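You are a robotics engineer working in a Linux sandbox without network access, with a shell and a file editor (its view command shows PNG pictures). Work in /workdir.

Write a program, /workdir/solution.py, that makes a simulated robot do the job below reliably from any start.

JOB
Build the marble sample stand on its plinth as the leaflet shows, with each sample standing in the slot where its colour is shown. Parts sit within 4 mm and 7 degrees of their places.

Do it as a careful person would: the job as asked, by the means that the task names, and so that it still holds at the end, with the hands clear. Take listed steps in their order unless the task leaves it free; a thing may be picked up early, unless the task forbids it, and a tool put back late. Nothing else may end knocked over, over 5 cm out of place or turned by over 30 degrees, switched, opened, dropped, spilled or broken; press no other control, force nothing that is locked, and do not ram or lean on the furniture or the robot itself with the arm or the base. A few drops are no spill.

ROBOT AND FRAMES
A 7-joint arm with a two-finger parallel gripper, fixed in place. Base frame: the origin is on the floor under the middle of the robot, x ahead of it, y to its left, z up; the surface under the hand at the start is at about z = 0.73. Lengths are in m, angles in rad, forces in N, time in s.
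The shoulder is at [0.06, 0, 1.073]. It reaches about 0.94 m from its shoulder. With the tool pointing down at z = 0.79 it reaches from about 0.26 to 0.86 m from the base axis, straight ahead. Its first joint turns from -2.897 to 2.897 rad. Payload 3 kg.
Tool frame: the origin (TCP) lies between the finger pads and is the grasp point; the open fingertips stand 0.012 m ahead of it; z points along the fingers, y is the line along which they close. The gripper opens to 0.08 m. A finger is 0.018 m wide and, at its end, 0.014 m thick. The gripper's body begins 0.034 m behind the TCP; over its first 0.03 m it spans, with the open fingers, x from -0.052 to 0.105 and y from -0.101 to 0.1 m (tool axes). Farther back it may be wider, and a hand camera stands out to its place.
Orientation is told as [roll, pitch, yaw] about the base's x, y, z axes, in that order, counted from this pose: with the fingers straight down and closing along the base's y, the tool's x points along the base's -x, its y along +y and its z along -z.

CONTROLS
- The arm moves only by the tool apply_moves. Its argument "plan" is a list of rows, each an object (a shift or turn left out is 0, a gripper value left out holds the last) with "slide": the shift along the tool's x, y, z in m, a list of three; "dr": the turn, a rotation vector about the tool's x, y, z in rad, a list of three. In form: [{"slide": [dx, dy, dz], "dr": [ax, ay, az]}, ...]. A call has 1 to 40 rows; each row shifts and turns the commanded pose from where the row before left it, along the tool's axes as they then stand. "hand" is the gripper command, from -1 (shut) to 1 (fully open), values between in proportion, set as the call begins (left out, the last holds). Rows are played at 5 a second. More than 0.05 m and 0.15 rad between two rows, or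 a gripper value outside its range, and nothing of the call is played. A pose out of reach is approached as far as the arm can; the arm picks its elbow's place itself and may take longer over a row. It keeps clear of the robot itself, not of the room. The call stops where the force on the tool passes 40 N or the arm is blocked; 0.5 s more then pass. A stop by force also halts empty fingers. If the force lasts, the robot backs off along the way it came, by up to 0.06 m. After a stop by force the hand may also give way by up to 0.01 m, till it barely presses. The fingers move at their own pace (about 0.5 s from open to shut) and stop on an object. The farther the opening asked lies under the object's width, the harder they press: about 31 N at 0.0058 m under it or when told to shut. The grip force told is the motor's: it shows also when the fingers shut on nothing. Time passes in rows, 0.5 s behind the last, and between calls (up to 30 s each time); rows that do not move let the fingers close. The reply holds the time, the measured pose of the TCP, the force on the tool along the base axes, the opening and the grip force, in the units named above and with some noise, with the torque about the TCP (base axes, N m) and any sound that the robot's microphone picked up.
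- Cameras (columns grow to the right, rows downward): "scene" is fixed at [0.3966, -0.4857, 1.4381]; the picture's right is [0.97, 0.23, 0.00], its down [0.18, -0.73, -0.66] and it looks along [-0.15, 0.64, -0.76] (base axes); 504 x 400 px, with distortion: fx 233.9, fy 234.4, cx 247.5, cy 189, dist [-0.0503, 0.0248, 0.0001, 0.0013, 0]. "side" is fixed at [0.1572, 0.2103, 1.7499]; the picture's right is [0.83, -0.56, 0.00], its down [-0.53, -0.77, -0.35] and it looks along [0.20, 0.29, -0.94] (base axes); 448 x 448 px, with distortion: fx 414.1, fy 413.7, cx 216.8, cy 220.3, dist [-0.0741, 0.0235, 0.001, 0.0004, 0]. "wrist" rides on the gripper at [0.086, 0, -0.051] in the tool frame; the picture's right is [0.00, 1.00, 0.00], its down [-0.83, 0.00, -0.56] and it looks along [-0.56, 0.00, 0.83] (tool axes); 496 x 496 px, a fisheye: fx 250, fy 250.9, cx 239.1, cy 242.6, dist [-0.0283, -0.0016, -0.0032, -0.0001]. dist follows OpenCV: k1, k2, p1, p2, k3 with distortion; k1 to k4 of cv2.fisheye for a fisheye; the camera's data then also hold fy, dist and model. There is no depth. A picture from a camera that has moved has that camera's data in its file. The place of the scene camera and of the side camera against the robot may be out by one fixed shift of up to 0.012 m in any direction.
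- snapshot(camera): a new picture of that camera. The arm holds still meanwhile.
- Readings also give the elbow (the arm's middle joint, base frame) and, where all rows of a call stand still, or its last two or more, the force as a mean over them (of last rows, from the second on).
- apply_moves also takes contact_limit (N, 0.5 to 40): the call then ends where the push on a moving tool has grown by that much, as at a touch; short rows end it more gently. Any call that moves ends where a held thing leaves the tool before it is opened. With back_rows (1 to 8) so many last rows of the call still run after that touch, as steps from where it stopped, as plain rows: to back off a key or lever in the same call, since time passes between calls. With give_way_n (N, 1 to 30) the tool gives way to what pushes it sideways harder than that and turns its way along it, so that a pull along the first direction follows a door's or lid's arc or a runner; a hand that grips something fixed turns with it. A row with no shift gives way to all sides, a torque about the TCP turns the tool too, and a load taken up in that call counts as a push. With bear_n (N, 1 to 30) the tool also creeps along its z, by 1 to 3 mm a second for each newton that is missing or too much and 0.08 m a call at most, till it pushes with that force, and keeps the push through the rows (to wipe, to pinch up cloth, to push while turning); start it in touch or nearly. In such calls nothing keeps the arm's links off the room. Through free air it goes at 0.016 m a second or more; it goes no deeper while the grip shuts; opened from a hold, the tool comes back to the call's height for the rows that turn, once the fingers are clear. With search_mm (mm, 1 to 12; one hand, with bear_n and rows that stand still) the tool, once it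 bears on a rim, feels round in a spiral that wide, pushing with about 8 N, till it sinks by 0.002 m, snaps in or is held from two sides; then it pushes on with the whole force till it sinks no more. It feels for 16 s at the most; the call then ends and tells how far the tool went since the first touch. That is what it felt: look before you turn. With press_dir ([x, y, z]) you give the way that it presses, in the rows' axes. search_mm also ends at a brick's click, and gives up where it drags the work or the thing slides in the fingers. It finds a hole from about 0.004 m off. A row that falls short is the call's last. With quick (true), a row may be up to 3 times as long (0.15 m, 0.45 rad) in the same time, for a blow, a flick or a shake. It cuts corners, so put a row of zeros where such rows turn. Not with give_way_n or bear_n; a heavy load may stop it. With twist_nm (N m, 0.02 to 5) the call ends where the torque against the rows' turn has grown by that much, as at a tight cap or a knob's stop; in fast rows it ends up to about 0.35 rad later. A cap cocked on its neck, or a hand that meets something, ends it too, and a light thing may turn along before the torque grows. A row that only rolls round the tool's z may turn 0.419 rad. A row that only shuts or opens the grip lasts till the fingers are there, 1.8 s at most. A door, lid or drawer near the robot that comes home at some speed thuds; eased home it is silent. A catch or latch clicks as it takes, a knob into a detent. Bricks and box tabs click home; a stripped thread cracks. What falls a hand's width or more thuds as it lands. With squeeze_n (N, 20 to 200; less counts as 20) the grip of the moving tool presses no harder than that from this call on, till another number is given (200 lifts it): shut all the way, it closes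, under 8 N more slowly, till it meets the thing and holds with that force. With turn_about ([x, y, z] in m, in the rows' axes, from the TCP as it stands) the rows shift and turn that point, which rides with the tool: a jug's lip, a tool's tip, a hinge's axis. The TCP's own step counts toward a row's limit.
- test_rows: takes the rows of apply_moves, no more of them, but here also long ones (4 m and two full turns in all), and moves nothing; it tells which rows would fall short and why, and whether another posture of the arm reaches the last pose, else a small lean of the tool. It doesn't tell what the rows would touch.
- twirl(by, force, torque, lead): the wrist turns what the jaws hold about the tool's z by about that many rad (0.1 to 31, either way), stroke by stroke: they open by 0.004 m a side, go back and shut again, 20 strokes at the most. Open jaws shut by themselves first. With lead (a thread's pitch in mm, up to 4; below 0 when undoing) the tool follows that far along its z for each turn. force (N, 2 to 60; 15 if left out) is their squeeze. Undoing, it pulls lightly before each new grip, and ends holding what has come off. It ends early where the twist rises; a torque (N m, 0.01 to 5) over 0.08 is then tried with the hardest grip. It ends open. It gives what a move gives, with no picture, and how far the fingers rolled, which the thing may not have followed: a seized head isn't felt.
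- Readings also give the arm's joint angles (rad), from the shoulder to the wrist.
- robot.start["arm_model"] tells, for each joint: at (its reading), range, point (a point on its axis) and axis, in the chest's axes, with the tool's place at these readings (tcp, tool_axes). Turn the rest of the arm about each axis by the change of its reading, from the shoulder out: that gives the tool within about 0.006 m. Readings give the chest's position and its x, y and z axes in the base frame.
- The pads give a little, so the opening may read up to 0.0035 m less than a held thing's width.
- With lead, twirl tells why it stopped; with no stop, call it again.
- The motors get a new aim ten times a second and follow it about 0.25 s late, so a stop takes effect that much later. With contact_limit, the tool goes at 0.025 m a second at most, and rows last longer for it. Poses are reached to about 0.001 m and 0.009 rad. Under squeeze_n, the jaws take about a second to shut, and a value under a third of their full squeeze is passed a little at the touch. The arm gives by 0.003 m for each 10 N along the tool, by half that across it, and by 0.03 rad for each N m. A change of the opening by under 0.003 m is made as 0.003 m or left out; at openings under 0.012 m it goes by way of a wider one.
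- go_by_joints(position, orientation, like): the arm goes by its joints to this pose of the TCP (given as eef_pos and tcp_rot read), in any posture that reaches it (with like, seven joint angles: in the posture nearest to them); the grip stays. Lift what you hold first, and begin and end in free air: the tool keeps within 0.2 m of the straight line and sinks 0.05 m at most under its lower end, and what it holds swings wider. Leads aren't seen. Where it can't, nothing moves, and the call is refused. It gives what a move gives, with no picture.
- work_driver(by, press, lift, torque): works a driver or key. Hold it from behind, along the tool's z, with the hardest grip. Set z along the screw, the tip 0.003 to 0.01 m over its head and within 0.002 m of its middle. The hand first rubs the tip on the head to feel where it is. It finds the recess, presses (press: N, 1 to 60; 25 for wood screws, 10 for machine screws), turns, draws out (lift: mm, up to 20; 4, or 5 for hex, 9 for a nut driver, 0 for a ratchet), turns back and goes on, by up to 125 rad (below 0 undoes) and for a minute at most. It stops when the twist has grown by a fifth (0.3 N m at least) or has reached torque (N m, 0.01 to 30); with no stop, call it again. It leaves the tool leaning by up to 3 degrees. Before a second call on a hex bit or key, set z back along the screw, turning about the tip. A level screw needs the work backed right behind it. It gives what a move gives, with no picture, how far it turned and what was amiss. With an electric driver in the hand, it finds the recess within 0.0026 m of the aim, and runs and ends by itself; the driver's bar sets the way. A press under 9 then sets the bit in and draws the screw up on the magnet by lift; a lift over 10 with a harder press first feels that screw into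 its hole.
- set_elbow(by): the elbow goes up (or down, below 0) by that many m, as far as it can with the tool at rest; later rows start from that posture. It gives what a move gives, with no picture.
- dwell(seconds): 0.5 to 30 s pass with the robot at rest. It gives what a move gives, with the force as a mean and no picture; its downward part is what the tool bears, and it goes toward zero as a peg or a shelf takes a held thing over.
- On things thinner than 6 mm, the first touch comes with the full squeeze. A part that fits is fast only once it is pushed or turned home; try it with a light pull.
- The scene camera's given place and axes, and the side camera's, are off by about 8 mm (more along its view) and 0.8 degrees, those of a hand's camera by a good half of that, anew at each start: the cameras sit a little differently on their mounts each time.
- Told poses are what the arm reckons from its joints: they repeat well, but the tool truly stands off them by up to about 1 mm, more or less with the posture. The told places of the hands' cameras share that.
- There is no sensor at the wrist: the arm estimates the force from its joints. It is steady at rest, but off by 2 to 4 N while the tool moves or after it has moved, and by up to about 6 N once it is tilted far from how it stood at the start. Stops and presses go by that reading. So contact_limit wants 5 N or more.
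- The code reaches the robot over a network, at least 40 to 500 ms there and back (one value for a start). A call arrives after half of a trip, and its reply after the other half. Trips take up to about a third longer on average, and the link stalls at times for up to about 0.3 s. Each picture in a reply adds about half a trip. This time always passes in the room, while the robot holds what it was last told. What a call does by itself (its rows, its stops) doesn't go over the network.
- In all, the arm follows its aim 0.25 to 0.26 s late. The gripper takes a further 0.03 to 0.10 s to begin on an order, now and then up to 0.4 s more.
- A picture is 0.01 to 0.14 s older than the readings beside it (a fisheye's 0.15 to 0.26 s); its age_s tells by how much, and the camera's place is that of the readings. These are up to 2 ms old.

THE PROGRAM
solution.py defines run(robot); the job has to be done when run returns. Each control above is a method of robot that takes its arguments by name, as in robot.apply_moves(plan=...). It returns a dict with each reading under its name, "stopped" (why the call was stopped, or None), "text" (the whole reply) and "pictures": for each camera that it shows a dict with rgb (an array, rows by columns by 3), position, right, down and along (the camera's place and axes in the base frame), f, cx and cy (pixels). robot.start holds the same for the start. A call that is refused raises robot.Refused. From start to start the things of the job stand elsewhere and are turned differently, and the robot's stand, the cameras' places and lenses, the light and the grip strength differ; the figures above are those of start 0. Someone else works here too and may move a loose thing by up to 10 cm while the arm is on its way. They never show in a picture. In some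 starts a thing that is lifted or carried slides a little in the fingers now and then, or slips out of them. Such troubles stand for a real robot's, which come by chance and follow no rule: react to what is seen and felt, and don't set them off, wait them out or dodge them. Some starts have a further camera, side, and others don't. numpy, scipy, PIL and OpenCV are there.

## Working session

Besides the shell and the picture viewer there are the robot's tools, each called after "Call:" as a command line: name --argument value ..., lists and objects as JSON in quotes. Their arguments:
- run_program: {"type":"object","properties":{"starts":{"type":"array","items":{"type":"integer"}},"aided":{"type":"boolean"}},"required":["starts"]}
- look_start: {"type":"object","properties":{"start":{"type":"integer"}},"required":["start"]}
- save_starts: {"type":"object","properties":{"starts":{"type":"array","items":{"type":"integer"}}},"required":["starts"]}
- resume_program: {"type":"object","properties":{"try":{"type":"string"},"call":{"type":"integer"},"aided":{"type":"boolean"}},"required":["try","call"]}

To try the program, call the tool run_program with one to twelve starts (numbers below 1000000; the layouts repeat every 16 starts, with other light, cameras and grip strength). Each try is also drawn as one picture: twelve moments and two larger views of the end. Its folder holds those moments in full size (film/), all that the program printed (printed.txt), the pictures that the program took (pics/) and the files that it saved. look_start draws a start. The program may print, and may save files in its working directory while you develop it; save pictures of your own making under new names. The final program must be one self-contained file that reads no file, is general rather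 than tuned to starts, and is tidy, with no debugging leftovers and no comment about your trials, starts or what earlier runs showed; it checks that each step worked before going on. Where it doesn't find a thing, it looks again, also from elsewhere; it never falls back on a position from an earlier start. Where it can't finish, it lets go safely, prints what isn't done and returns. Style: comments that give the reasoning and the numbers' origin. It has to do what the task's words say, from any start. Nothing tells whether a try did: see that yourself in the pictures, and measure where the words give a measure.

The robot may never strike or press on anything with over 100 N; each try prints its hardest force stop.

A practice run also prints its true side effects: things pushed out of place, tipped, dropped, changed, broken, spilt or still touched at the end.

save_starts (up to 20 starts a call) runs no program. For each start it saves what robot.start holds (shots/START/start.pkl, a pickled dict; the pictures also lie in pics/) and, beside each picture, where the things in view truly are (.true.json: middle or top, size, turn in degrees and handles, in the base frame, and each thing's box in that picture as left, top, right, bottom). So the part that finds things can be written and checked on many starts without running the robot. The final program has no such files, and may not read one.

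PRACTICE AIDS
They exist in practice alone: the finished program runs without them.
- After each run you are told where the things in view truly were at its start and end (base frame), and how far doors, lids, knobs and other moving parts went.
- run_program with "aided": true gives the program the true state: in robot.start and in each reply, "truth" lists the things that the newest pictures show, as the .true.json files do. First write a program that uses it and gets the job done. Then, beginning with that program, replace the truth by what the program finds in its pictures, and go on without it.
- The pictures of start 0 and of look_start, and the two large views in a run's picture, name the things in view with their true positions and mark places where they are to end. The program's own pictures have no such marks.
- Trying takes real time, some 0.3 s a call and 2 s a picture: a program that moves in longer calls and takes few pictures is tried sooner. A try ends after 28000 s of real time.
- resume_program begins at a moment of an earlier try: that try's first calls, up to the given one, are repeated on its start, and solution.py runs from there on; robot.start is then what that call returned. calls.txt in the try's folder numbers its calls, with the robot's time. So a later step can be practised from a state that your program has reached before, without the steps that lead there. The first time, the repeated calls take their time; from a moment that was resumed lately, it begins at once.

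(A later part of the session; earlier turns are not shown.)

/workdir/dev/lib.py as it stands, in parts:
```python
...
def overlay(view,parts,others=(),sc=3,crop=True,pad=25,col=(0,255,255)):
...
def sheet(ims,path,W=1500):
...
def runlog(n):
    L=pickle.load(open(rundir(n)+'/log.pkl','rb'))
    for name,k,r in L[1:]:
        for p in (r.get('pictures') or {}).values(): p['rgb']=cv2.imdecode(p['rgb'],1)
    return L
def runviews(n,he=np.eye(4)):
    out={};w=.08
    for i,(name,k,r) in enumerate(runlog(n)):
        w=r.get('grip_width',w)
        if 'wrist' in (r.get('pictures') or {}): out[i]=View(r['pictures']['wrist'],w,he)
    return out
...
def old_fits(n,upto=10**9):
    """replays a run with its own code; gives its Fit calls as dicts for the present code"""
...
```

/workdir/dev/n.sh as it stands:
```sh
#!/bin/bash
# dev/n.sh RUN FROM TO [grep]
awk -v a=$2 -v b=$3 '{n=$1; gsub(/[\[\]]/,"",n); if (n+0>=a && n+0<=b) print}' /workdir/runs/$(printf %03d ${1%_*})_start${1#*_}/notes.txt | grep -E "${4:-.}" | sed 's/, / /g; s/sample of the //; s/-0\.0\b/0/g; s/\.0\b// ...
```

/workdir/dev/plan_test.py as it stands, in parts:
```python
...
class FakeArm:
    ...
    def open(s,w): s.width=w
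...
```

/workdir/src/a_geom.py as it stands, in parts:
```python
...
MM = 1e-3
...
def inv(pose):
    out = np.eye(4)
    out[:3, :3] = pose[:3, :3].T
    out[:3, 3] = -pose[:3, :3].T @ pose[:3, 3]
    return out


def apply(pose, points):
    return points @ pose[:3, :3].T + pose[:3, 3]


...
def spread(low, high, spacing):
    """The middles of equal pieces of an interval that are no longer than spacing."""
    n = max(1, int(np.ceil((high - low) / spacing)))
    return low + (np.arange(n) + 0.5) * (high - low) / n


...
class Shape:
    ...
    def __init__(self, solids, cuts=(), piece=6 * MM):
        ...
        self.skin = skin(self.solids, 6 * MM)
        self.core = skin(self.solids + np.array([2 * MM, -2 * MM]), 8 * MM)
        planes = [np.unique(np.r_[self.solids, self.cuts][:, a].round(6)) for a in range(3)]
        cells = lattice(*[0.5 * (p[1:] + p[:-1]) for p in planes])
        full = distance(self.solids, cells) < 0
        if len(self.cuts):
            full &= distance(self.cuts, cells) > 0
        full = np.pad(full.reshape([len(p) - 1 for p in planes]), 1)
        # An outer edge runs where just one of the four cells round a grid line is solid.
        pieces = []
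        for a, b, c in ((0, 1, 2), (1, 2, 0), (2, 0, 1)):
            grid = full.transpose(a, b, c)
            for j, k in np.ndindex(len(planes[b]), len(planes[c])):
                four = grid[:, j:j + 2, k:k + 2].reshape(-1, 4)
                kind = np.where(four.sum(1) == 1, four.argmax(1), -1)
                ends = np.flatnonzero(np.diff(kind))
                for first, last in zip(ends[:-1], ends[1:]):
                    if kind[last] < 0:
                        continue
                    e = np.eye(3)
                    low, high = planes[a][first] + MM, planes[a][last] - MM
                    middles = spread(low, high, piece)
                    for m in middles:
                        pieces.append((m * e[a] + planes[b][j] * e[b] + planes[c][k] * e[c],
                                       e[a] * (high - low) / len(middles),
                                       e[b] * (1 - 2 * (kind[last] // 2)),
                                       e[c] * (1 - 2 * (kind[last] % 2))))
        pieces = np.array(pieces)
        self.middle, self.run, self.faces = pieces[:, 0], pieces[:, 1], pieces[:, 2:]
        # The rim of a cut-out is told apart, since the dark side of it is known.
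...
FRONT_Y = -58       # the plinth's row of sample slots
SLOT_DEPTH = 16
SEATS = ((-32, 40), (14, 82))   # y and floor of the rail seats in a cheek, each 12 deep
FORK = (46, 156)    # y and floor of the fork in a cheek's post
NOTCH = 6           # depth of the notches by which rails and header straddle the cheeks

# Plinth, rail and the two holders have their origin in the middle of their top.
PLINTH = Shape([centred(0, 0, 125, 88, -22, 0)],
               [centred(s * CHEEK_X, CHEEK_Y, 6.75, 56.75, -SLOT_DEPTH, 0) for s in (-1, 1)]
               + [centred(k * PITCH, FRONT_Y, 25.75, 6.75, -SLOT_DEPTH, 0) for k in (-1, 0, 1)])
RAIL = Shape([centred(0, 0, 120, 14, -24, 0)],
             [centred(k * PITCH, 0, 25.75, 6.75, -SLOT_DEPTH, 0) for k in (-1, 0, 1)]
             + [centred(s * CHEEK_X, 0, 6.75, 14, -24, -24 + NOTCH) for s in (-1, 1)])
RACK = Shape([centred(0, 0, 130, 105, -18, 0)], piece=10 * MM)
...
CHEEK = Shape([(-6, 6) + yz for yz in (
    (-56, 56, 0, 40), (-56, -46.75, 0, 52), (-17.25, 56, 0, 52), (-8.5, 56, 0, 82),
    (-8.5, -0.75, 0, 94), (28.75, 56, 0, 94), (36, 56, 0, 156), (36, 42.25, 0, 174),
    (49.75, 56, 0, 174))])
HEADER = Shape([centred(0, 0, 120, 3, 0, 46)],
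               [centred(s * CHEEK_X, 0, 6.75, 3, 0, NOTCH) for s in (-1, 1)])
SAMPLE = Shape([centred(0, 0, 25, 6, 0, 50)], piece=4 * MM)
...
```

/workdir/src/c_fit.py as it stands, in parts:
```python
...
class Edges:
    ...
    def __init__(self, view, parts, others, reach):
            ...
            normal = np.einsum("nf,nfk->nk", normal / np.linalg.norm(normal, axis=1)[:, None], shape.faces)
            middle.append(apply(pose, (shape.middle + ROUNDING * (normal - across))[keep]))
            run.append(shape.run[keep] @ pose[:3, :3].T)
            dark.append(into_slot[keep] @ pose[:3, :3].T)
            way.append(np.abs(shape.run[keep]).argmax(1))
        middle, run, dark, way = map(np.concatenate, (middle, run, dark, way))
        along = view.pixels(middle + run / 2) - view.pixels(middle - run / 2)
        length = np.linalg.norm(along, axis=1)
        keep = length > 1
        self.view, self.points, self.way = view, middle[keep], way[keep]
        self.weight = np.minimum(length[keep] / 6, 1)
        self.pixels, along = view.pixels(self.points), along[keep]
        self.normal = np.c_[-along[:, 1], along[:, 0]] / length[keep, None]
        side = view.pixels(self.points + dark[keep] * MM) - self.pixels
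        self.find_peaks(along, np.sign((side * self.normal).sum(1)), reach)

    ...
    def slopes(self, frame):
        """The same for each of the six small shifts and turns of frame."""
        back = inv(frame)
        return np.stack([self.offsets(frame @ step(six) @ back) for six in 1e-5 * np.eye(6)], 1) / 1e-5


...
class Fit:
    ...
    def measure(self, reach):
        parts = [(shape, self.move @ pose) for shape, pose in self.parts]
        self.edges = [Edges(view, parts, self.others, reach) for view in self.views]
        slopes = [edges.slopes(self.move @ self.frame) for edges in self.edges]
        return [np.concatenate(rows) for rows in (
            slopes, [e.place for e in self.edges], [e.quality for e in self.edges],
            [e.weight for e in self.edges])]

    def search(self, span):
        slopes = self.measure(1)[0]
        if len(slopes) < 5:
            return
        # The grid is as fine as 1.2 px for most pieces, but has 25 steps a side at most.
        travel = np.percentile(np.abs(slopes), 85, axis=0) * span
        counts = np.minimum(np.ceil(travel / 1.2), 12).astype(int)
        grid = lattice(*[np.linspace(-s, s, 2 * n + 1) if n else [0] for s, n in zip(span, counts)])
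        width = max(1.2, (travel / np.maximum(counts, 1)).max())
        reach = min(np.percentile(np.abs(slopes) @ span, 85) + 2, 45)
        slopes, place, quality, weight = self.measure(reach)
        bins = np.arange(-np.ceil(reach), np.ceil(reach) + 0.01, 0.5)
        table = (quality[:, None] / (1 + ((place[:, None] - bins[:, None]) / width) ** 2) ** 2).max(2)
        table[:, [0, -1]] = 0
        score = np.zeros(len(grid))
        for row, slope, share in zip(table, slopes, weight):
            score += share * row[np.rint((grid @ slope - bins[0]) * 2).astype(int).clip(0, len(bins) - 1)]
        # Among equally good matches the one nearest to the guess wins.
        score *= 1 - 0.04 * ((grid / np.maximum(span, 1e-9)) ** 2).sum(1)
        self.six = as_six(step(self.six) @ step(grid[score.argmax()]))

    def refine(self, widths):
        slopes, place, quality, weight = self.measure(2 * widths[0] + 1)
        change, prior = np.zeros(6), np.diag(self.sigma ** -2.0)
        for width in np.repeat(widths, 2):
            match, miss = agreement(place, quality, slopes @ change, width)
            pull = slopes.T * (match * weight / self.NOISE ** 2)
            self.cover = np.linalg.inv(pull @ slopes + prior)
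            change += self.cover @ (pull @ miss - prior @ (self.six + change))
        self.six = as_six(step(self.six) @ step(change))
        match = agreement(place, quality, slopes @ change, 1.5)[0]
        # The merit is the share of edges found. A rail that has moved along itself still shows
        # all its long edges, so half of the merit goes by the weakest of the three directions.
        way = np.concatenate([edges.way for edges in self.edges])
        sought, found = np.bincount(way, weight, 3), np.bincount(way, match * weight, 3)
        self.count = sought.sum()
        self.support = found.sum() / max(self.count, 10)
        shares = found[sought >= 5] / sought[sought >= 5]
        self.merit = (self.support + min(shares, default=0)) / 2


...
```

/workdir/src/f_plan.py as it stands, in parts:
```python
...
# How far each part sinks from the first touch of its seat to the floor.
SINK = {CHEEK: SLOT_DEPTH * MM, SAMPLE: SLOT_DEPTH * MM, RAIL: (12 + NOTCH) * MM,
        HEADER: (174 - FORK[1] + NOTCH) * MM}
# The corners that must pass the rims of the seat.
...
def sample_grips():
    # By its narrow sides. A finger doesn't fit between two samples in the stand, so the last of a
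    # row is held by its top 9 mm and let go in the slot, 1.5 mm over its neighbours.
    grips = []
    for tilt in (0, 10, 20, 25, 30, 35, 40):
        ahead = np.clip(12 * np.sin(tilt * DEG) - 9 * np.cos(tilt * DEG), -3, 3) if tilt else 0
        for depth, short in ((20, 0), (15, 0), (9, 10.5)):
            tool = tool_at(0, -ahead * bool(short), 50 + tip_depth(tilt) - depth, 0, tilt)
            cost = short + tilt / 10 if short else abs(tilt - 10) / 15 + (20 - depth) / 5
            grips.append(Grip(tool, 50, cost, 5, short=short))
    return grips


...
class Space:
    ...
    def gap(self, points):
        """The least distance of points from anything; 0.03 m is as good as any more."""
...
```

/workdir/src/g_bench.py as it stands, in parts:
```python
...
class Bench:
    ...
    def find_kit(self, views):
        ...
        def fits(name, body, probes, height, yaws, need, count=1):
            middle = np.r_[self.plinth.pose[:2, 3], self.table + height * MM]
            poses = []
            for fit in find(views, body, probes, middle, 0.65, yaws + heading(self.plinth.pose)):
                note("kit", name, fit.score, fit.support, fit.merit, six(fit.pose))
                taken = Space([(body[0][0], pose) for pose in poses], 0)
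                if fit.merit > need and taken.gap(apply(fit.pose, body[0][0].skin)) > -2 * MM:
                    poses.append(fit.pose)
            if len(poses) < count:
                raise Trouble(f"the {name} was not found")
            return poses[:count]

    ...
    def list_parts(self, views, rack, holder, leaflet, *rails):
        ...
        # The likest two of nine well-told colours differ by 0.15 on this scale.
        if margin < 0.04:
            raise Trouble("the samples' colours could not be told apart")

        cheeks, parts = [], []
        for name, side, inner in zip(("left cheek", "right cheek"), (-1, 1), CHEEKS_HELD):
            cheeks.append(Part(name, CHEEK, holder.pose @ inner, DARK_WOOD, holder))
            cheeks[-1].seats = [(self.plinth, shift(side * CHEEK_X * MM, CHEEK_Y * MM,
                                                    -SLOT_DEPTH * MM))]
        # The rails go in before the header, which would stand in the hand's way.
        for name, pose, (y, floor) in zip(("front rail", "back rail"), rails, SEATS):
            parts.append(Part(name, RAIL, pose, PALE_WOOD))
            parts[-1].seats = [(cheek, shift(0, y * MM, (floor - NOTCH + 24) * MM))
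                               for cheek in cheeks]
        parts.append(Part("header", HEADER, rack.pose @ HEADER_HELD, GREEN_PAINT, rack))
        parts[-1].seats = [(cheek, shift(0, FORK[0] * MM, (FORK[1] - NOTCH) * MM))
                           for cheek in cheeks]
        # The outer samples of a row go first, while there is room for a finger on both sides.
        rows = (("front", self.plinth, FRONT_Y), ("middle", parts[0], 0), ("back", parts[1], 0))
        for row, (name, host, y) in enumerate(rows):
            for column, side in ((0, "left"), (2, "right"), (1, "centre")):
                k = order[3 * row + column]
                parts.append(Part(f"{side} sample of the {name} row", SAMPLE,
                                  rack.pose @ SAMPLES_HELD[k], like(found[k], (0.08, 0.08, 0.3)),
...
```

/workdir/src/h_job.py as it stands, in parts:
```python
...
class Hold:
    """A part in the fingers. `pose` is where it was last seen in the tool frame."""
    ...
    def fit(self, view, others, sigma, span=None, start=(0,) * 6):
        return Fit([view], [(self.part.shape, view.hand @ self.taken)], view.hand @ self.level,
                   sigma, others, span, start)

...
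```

View /tmp/a.png

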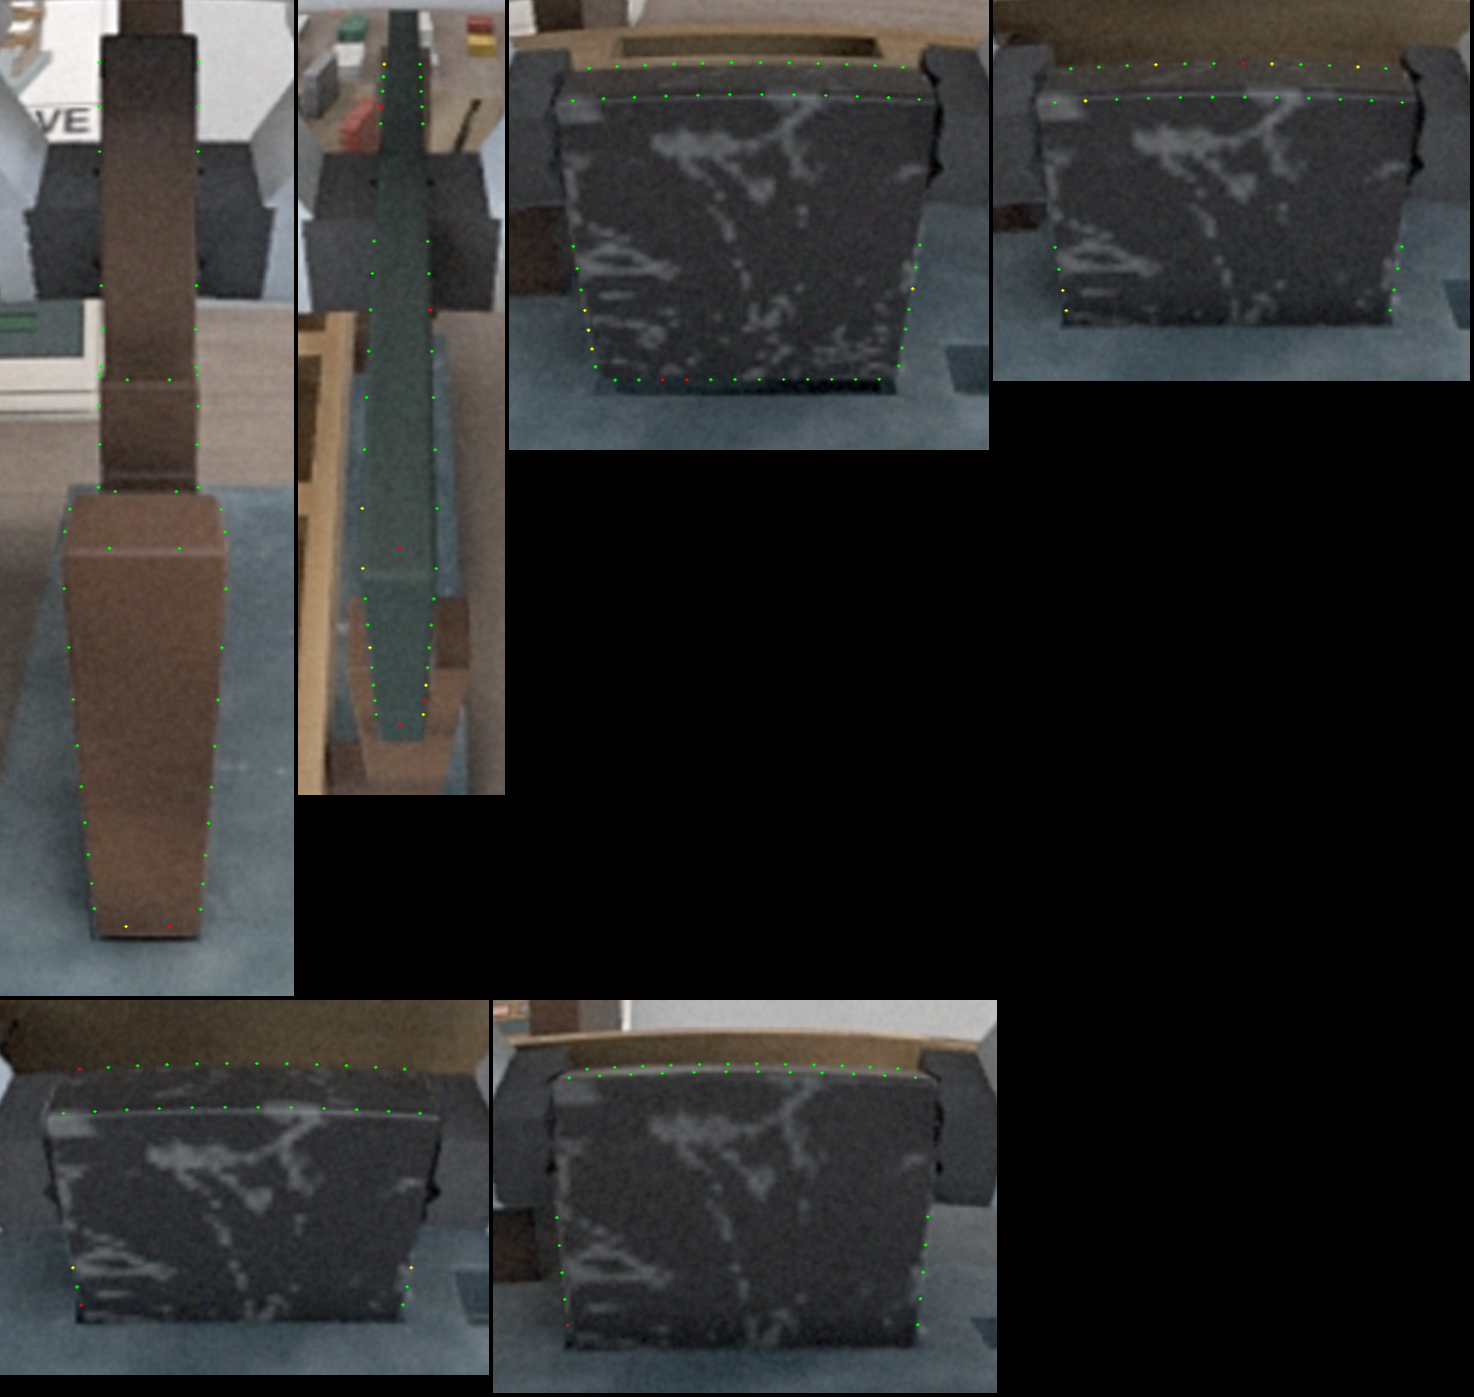

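```bash
cd /workdir && cp -r src old/src_v2 && python - <<'E'
import re
def sub(f,a,b,n=1):
    s=open(f).read(); assert s.count(a)>=1,(f,a); open(f,'w').write(s.replace(a,b) if n==0 else s.replace(a,b,n))
A='src/a_geom.py'
sub(A,"middles = spread(low, high, piece)","middles = spread(low, high, min(piece, (high - low) / 3.9))")
sub(A,"        # An outer edge runs where just one of the four cells round a grid line is solid.\n","        # An outer edge runs where just one of the four cells round a grid line is solid. Short\n        # edges get four pieces too: they alone tell where a part is along its length.\n")
sub(A,"SLOT_DEPTH = 16\n","CHEEK_DEPTH, SAMPLE_DEPTH = 16, 12      # of their slots\n")
sub(A,"NOTCH = 6           # depth of the notches by which rails and header straddle the cheeks\n","RAIL_NOTCH, HEADER_NOTCH = 6, 12        # depth of the notches by which they straddle the cheeks\n")
sub(A,"6.75, 56.75, -SLOT_DEPTH, 0)","6.75, 56.75, -CHEEK_DEPTH, 0)")
sub(A,"-SLOT_DEPTH","-SAMPLE_DEPTH",0)
sub(A,"-24 + NOTCH","RAIL_NOTCH - 24")
sub(A,"3, 0, NOTCH)","3, 0, HEADER_NOTCH)")
C='src/c_fit.py'
sub(C,"keep = length > 1\n","keep = length > 0.5\n")
sub(C,'''        slopes = self.measure(1)[0]
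        if len(slopes) < 5:
            return
        # The grid is as fine as 1.2 px for most pieces, but has 25 steps a side at most.
        travel = np.percentile(np.abs(slopes), 85, axis=0) * span
        counts''','''        travel = np.abs(self.measure(1)[0]) * span
        ways = [travel[self.way == way] for way in range(3) if (self.way == way).sum() >= 4]
        if not ways:
            return
        # The grid is as fine as 1.2 px for most pieces of each direction, but has 25 steps a side
        # at most.
        travel = np.max([np.percentile(way, 75, axis=0) for way in ways], 0)
        reach = min(max(np.percentile(way.sum(1), 75) for way in ways) + 2, 45)
        counts''')
sub(C,"        reach = min(np.percentile(np.abs(slopes) @ span, 85) + 2, 45)\n","")
sub(C,"        slopes = [edges.slopes(self.move @ self.frame) for edges in self.edges]\n","        self.way = np.concatenate([edges.way for edges in self.edges])\n        slopes = [edges.slopes(self.move @ self.frame) for edges in self.edges]\n")
sub(C,'''        way = np.concatenate([edges.way for edges in self.edges])
        sought, found = np.bincount(way, weight, 3), np.bincount(way, match * weight, 3)''','''        sought, found = np.bincount(self.way, weight, 3), np.bincount(self.way, match * weight, 3)''')
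sub(C,"shares = found[sought >= 5] / sought[sought >= 5]","shares = found[sought >= 3.5] / sought[sought >= 3.5]")
P='src/f_plan.py'
sub(P,'''SINK = {CHEEK: SLOT_DEPTH * MM, SAMPLE: SLOT_DEPTH * MM, RAIL: (12 + NOTCH) * MM,
        HEADER: (174 - FORK[1] + NOTCH) * MM}''','''SINK = {CHEEK: CHEEK_DEPTH * MM, SAMPLE: SAMPLE_DEPTH * MM, RAIL: (12 + RAIL_NOTCH) * MM,
        HEADER: (174 - FORK[1] + HEADER_NOTCH) * MM}''')
sub(P,"held by its top 9 mm and let go in the slot, 1.5 mm over its neighbours.","held by its top 7.5 mm and let go in the slot, with the fingers just over its neighbours.")
sub(P,"(9, 10.5)","(7.5, 8)")
G='src/g_bench.py'
sub(G,"taken.gap(apply(fit.pose, body[0][0].skin)) > -2 * MM","taken.gap(apply(fit.pose, body[0][0].core)) > 0")
sub(G,"                                                    -SLOT_DEPTH * MM))]\n        # The rails","                                                    -CHEEK_DEPTH * MM))]\n        # The rails")
sub(G,"(floor - NOTCH + 24)","(floor - RAIL_NOTCH + 24)")
sub(G,"(FORK[1] - NOTCH)","(FORK[1] - HEADER_NOTCH)")
sub(G,"-SLOT_DEPTH","-SAMPLE_DEPTH")
E
grep -n "SLOT_DEPTH\|NOTCH" src/*.py | cut -c1-140
cat > /tmp/t.py <<'E'
exec(open('/workdir/dev/lib.py').read())
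F=old_fits('12_20');L=runlog('12_20')
# re-run Hold.measure over each held stretch with the present code
first={}
for f in F:
    if f['who'][:2]==['fit','measure']: first.setdefault(f['i'],f)
ims=[]
def stretch(a,b,show):
    h=None
    for i,f in first.items():
        if not a<=i<=b: continue
        A=f['args'];v=A['views'][0];sh,p=A['parts'][0]
        if h is None:
            h=Hold.__new__(Hold);h.part=type('P',(),{'shape':sh});h.pose=h.taken=inv(v.hand)@p;h.level=inv(v.hand)@A['frame'];h.merit=.7
        global note
        o=note;note=lambda *a:None
        h.measure(v,A['others']);note=o
        P=v.hand@h.pose;c=apply(P,sh.bounds.mean(1))*1000
        nm={CHEEK:'stepped',HEADER:'header',RAIL:'rail',SAMPLE:'marble'}[sh]
        t=min([t for t in L[i][2]['truth'] if nm in t['name']],key=lambda t:np.linalg.norm(np.array(t['centre'])*1000-c))
        print(i,'err',(c-np.array(t['centre'])*1000).round(1),'tilt %.1f'%np.degrees(np.arccos(P[2,2])),t['tilt'],'merit %.2f'%h.merit)
        if i in show: ims.append(overlay(v,[(sh,P)],A['others'],sc=3,pad=22))
stretch(26,85,(32,34,63,72));stretch(251,293,(251,263,291))
sheet(ims,'/tmp/a.png',1700)
E
time python /tmp/t.py
```

```text
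src/a_geom.py:161:RAIL_NOTCH, HEADER_NOTCH = 6, 12        # depth of the notches by which they straddle the cheeks
src/a_geom.py:169:             + [centred(s * CHEEK_X, 0, 6.75, 14, -24, RAIL_NOTCH - 24) for s in (-1, 1)])
src/a_geom.py:179:               [centred(s * CHEEK_X, 0, 6.75, 3, 0, HEADER_NOTCH) for s in (-1, 1)])
src/f_plan.py:37:SINK = {CHEEK: CHEEK_DEPTH * MM, SAMPLE: SAMPLE_DEPTH * MM, RAIL: (12 + RAIL_NOTCH) * MM,
src/f_plan.py:38:        HEADER: (174 - FORK[1] + HEADER_NOTCH) * MM}
src/g_bench.py:122:            parts[-1].seats = [(cheek, shift(0, y * MM, (floor - RAIL_NOTCH + 24) * MM))
src/g_bench.py:125:        parts[-1].seats = [(cheek, shift(0, FORK[0] * MM, (FORK[1] - HEADER_NOTCH) * MM))
src/h_job.py:197:            stops[int(len(part.seats) == 1 or heights.max() > (NOTCH + 4) * MM)] += 1src:68: RuntimeWarning: invalid value encountered in scalar divide
Traceback (most recent call last):
  File "/tmp/t.py", line 1, in <module>
    exec(open('/workdir/dev/lib.py').read())
    ~~~~^^^^^^^^^^^^^^^^^^^^^^^^^^^^^^^^^^^^
  File "<string>", line 3, in <module>
  File "src", line 182, in <module>
  File "src", line 136, in __init__
  File "src", line 68, in spread
ValueError: cannot convert float NaN to integer

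real	0m0.894s
user	0m0.791s
sys	0m0.085s
```

View /tmp/a.png

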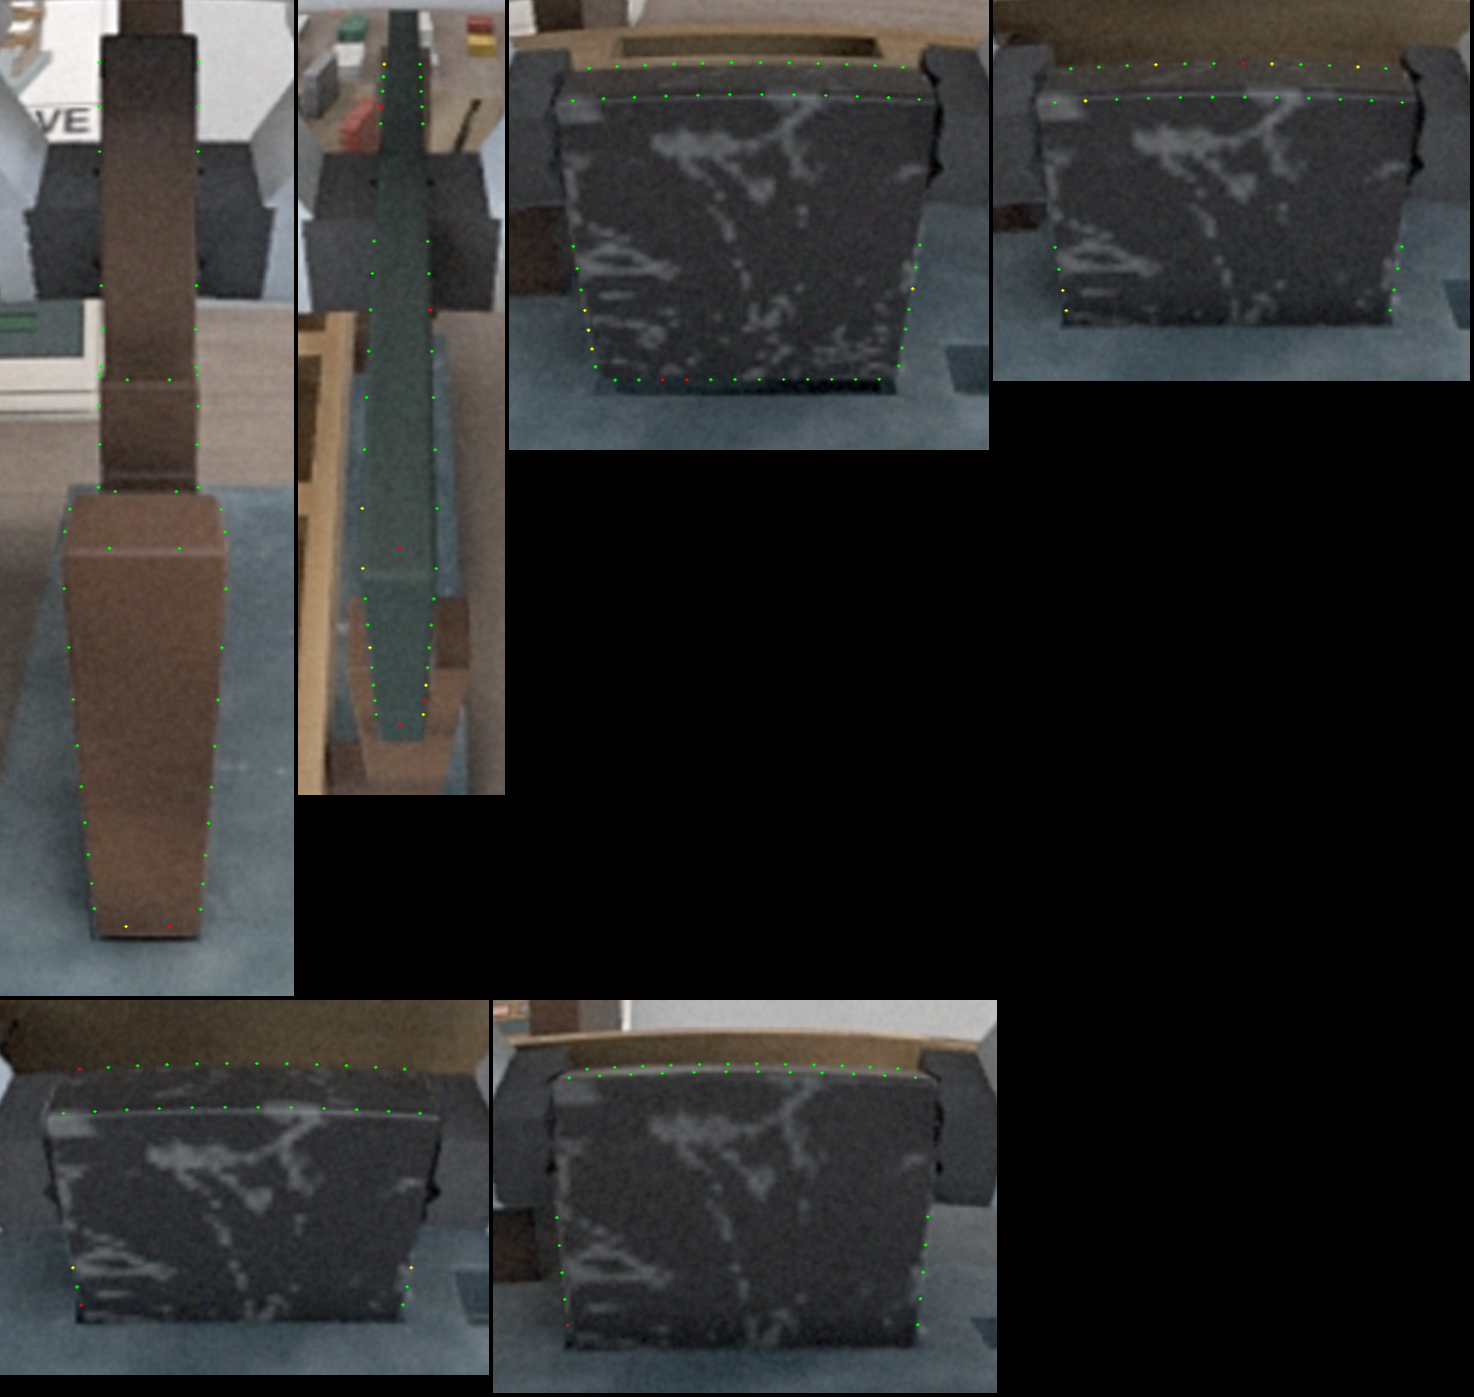

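```bash
cd /workdir && sed -i 's|min(piece, (high - low) / 3.9))|np.clip((high - low) / 3.9, MM, piece))|' src/a_geom.py && time python /tmp/t.py
```

```text
26 err [-0.4  0.9  1.8] tilt 0.9 0 merit 0.76
28 err [-0.7  1.2  2.7] tilt 0.9 0 merit 0.81
30 err [-0.8  1.2  1.9] tilt 0.9 1 merit 0.72
32 err [-0.5  1.3  2.6] tilt 1.0 1 merit 0.77
34 err [-0.6  1.1  2.3] tilt 1.1 1 merit 0.75
37 err [-1.2  1.5  1.6] tilt 1.2 1 merit 0.75
39 err [-0.9  1.7  1.6] tilt 1.1 1 merit 0.72
41 err [-1.3  1.5  2.7] tilt 1.1 2 merit 0.83
44 err [-1.2  1.7  2. ] tilt 1.3 2 merit 0.74
46 err [-0.4  1.6  2.1] tilt 1.2 2 merit 0.70
48 err [-0.9  1.4  2.5] tilt 1.2 2 merit 0.69
50 err [-0.9  0.8  1.9] tilt 1.3 2 merit 0.75
52 err [-0.7  0.8  2.2] tilt 1.1 2 merit 0.60
54 err [-1.1  1.   2.6] tilt 1.4 2 merit 0.70
56 err [-1.   0.5  2.6] tilt 1.3 2 merit 0.78
59 err [-1.3  1.5  2. ] tilt 1.3 2 merit 0.61
61 err [-1.6  1.7  2.3] tilt 1.3 2 merit 0.63
63 err [-2.2  1.2  2.1] tilt 1.3 2 merit 0.53
66 err [-1.7  1.4  1.9] tilt 1.3 2 merit 0.57
68 err [-2.2  1.2  2.5] tilt 1.6 2 merit 0.57
70 err [-2.5  1.   1.6] tilt 1.6 2 merit 0.59
72 err [-3.8  0.8  2.2] tilt 1.9 6 merit 0.50
75 err [-4.1  0.9  1.8] tilt 3.7 1 merit 0.48
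77 err [-3.5  1.   4.9] tilt 3.8 0 merit 0.37
79 err [-3.1  0.7  5.4] tilt 4.2 0 merit 0.68
81 err [-3.7  1.3  6. ] tilt 4.4 0 merit 0.65
83 err [-3.3  1.4  6.7] tilt 3.7 1 merit 0.64
85 err [-3.6  0.9  6.4] tilt 4.1 0 merit 0.66
251 err [-1.4 -0.6  0.5] tilt 1.4 1 merit 0.39
253 err [-0.9 -0.3  0.5] tilt 1.2 0 merit 0.42Traceback (most recent call last):
  File "/tmp/t.py", line 23, in <module>
    stretch(26,85,(32,34,63,72));stretch(251,293,(251,263,291))
                                 ~~~~~~~^^^^^^^^^^^^^^^^^^^^^^^
  File "/tmp/t.py", line 17, in stretch
    h.measure(v,A['others']);note=o
    ~~~~~~~~~^^^^^^^^^^^^^^^
  File "src", line 1257, in measure
Trouble: it doesn't show in the fingers

real	0m13.070s
user	0m9.379s
sys	0m2.044s
```

```bash
cd /workdir && cat > /tmp/t2.py <<'E'
exec(open('/workdir/dev/lib.py').read())
V=runviews('12_20')
ims=[]
for i in (212,222,226,251,263,291):
    if i in V:
        im=(V[i].rgb/255)**0.7*255
        ims.append(cv2.resize(im[60:330,195:285].astype(np.uint8)[::-1,::-1],None,fx=3,fy=3,interpolation=cv2.INTER_CUBIC))
print([i for i in V if 195<i<230])
sheet(ims,'/tmp/a.png',1700)
E
python /tmp/t2.py; dev/n.sh 12_20 195 228 'grip|hold' | cut -c1-130
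```

```text
[199, 201, 205, 207, 211, 214, 220, 222, 224, 226, 228]
[195] TROUBLE header there is no room to grip it None 80
[201] TROUBLE header there is no room to grip it None 80
[207] TROUBLE header there is no room to grip it None 80
[211] grip header 0.67 [45 0 36 15.69 0 179.32] 0 0 [0.57 -1.68] False
[216] at grip [0.2 -0.45 -0.09 0.15 -0.02 0.08]
[220] hold [0.05 -0.04 -0.18 -0.05 -0.1 0.15] 0.7 0.65 49 far [-4.15 -0.45 -0.25] 0.69
[222] hold [0 0 -0.18 -0.07 -0.09 0.13] 0.72 0.71 49 far [4.71 -0.02 0.31] 0.59
[224] hold [0.04 0.01 -0.2 -0.09 -0.06 0.11] 0.69 0.67 51 far [2.11 -0.06 0.75] 0.47
[226] hold [0.04 0 -0.13 -0.04 -0.08 0.12] 0.67 0.63 49 far [-0.66 -0.3 -0.12] 0.66
[228] hold [0 0.11 -0.21 -0.02 -0.06 0.03] 0.73 0.68 49 far [-2.38 -0.51 0.35] 0.48
```

```bash
cd /workdir && dev/n.sh 12_20 110 212 'grip|TROUBLE|spot|down|colour' | cut -c1-150
```

```text
[113] colour 0
[113] TROUBLE front rail it is not where it was None 39.8
[118] spot front rail None 0.89 0.64 [512.8 -159.9 755.73 0 0 1.94]
[118] spot front rail None 0.61 0.55 [450.83 -162.09 755.92 0 0 1.94]
[118] spot front rail None 0.4 0.5 [406.85 -153.32 851.41 -70.1 68.75 70.1]
[118] spot front rail None 0.42 0.63 [513.24 -172.92 743.49 89.98 2.19 2.19]
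[118] spot front rail None 0.37 0.46 [509.03 -179.46 747.08 89.99 1.63 1.63]
[118] spot front rail None 0.59 0.64 [512.7 -159.88 731.72 -179.97 -3.12 0]
[118] spot front rail None 0.52 0.57 [490.05 -160.55 731.43 -179.97 -3.16 0]
[118] grip front rail 0 [0 0 -8 0 0 0] 0 0 [0.41 -0.37] False
[121] colour 0.67
[123] at grip [-0.1 0.33 0.19 0.08 -0.15 0.03]
[137] down True [0.04 0.57] [0 0] [0.1 0.5 1]
[140] colour 0.58 [-0.2 0.58]
[140] grip back rail 0 [0 0 -8 0 0 180] 0 0 [0.5 -0.68] False
[144] colour 0.71
[146] at grip [0.14 -0.38 -0.03 0.28 0.22 0.31]
[158] down True [0.46 -0.71] [0 0] [0.6 -0.6 -0.1]
[161] colour 0.69 [0.34 -1.01]
[161] grip header 0 [45 0 36 0 0 180] 0 0 [0.64 -0.98] False
[165] colour 0.92
[167] at grip [0.18 0.33 -0.08 0.23 -0.03 -0.06]
[187] down False [-1.95 -2.13] [0 0] [2.3 -0.9 -2.5]
[190] colour 0.89 [-5.4 -5.32]
[190] TROUBLE header it has not stayed in its seat None 11.6
[195] spot header plinth 0.67 0.6 [711.75 1.38 884.73 -4.86 4.81 -89.93]
[195] spot header plinth 0.49 0.57 [713.73 1.65 886.09 -1.26 1.09 -90.09]
[195] spot header plinth 0.54 0.45 [714.16 1.21 902.79 -0.65 1.07 -89.68]
[195] spot header plinth 0.54 0.45 [714.03 1.33 902.96 -0.5 0.93 -89.68]
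[195] spot header None 0.51 0.75 [904.11 -154.02 730.31 0 0 89.45]
[195] spot header None 0.41 0.77 [908.9 -119.82 735.56 69.28 69.29 69.29]
[195] spot header None 0.42 0.77 [908.82 -119.81 735.61 69.3 69.26 69.26]
[195] spot header None 0.39 0.8 [909 -161.38 735.59 69.23 69.37 69.37]
[195] spot header None 0.57 0.76 [954.16 -95.32 736.08 -69.23 -69.36 69.36]
[195] spot header None 0.41 0.77 [955.11 -187.56 735.2 -69.13 -69.52 69.52]
[195] spot header None 0.41 0.8 [954.68 -161.24 735.83 -69.02 -69.69 69.69]
[195] TROUBLE header there is no room to grip it None 80
[201] spot header plinth 0.61 0.56 [713.05 1.74 887.22 0.87 -0.91 -90.05]
[201] spot header plinth 0.57 0.56 [712.98 1.72 887.05 0.65 -0.63 -90]
[201] spot header None 0.65 0.57 [904.65 25.21 731.49 0 0 90.33]
[201] spot header None 0.64 0.56 [905.5 70.93 731.07 0 0 90.55]
[201] spot header None 0.61 0.59 [907.19 -84.28 731.43 0 0 91.69]
[201] spot header None 0.6 0.7 [913.07 -80.31 734.34 69.34 69.19 69.19]
[201] spot header None 0.6 0.67 [913.67 -52.78 734.01 69.23 69.37 69.37]
[201] spot header None 0.6 0.67 [912.53 83.2 734.4 69.23 69.36 69.36]
[201] spot header None 0.61 0.54 [946.66 100.86 734.38 -69.75 -68.55 68.55]
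[201] spot header None 0.56 0.67 [960.02 -103.34 733.85 -69.57 -68.83 68.83]
[201] spot header None 0.56 0.69 [959.85 -88.53 733.98 -69.43 -69.04 69.04]
[201] TROUBLE header there is no room to grip it None 80
[205] spot header plinth 0.34 0.7 [712.8 1.71 891.51 2.11 -1.29 -89.7]
[205] spot header plinth 0.41 0.73 [713.75 1.05 885.41 0.82 -0.41 -89.79]
[205] spot header plinth 0.24 0.72 [712.51 1.11 893.46 0.4 -0.8 -89.87]
[205] spot header plinth 0.25 0.73 [712.3 1.36 895.25 0.52 -1.13 -89.93]
[205] spot header plinth 0.31 0.63 [711.69 1.34 899.1 -1.25 4.29 -89.57]
[205] spot header plinth 0.33 0.67 [713.3 1.41 907.13 0.2 -2.86 -90.4]
[205] spot header None 0.45 0.89 [764.27 70.98 731.59 0 0 90.05]
[207] spot header plinth 0.73 0.59 [711.86 1.08 883.88 -4.95 4.85 -90.01]
[207] spot header plinth 0.56 0.58 [713.37 1.42 888.23 1.67 -1.81 -90.16]
[207] spot header plinth 0.39 0.56 [713.12 1.74 889.87 2.14 0.49 -90.03]
[207] spot header plinth 0.4 0.4 [712.44 1.45 903.01 -3.17 3.44 -90.22]
[207] spot header plinth 0.42 0.4 [712.44 1.49 903.03 -3.03 3.18 -90.25]
[207] spot header None 0.69 0.56 [869.99 47.41 731.94 0 0 90.25]
[207] spot header None 0.68 0.58 [905.33 78.33 731.85 0 0 89.33]
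[207] spot header None 0.64 0.63 [905.08 -71.39 731.97 0 0 90.09]
[207] spot header None 0.61 0.71 [914.53 -80.96 734.44 69.42 69.06 69.06]
[207] spot header None 0.61 0.71 [914.83 -75.04 734.2 69.42 69.06 69.06]
[207] spot header None 0.6 0.67 [914.06 16.2 734.7 69.25 69.33 69.33]
[207] spot header None 0.57 0.7 [960.56 -90.87 734.39 -69.44 -69.04 69.04]
[207] spot header None 0.56 0.68 [961.04 22.09 734.23 -69.43 -69.05 69.05]
[207] spot header None 0.55 0.7 [961.1 -75.59 734.1 -69.48 -68.97 68.97]
[207] TROUBLE header there is no room to grip it None 80
[211] spot header plinth 0.35 0.7 [713.14 1.43 889.2 1.33 -1.11 -89.84]
[211] spot header plinth 0.65 0.74 [714.09 1.68 882.34 0.38 0.37 -89.76]
[211] spot header plinth 0.25 0.71 [712.23 1.41 897.48 2.61 0.71 -89.85]
[211] spot header plinth 0.28 0.66 [713.11 1.45 909.27 1.62 -1.08 -90.31]
[211] spot header None 0.47 0.89 [762.07 57.53 730.24 0 0 90.11]
[211] spot header None 0.35 0.9 [762.05 -11.76 730.61 0 0 90.05]
[211] grip header 0.67 [45 0 36 15.69 0 179.32] 0 0 [0.57 -1.68] False
```

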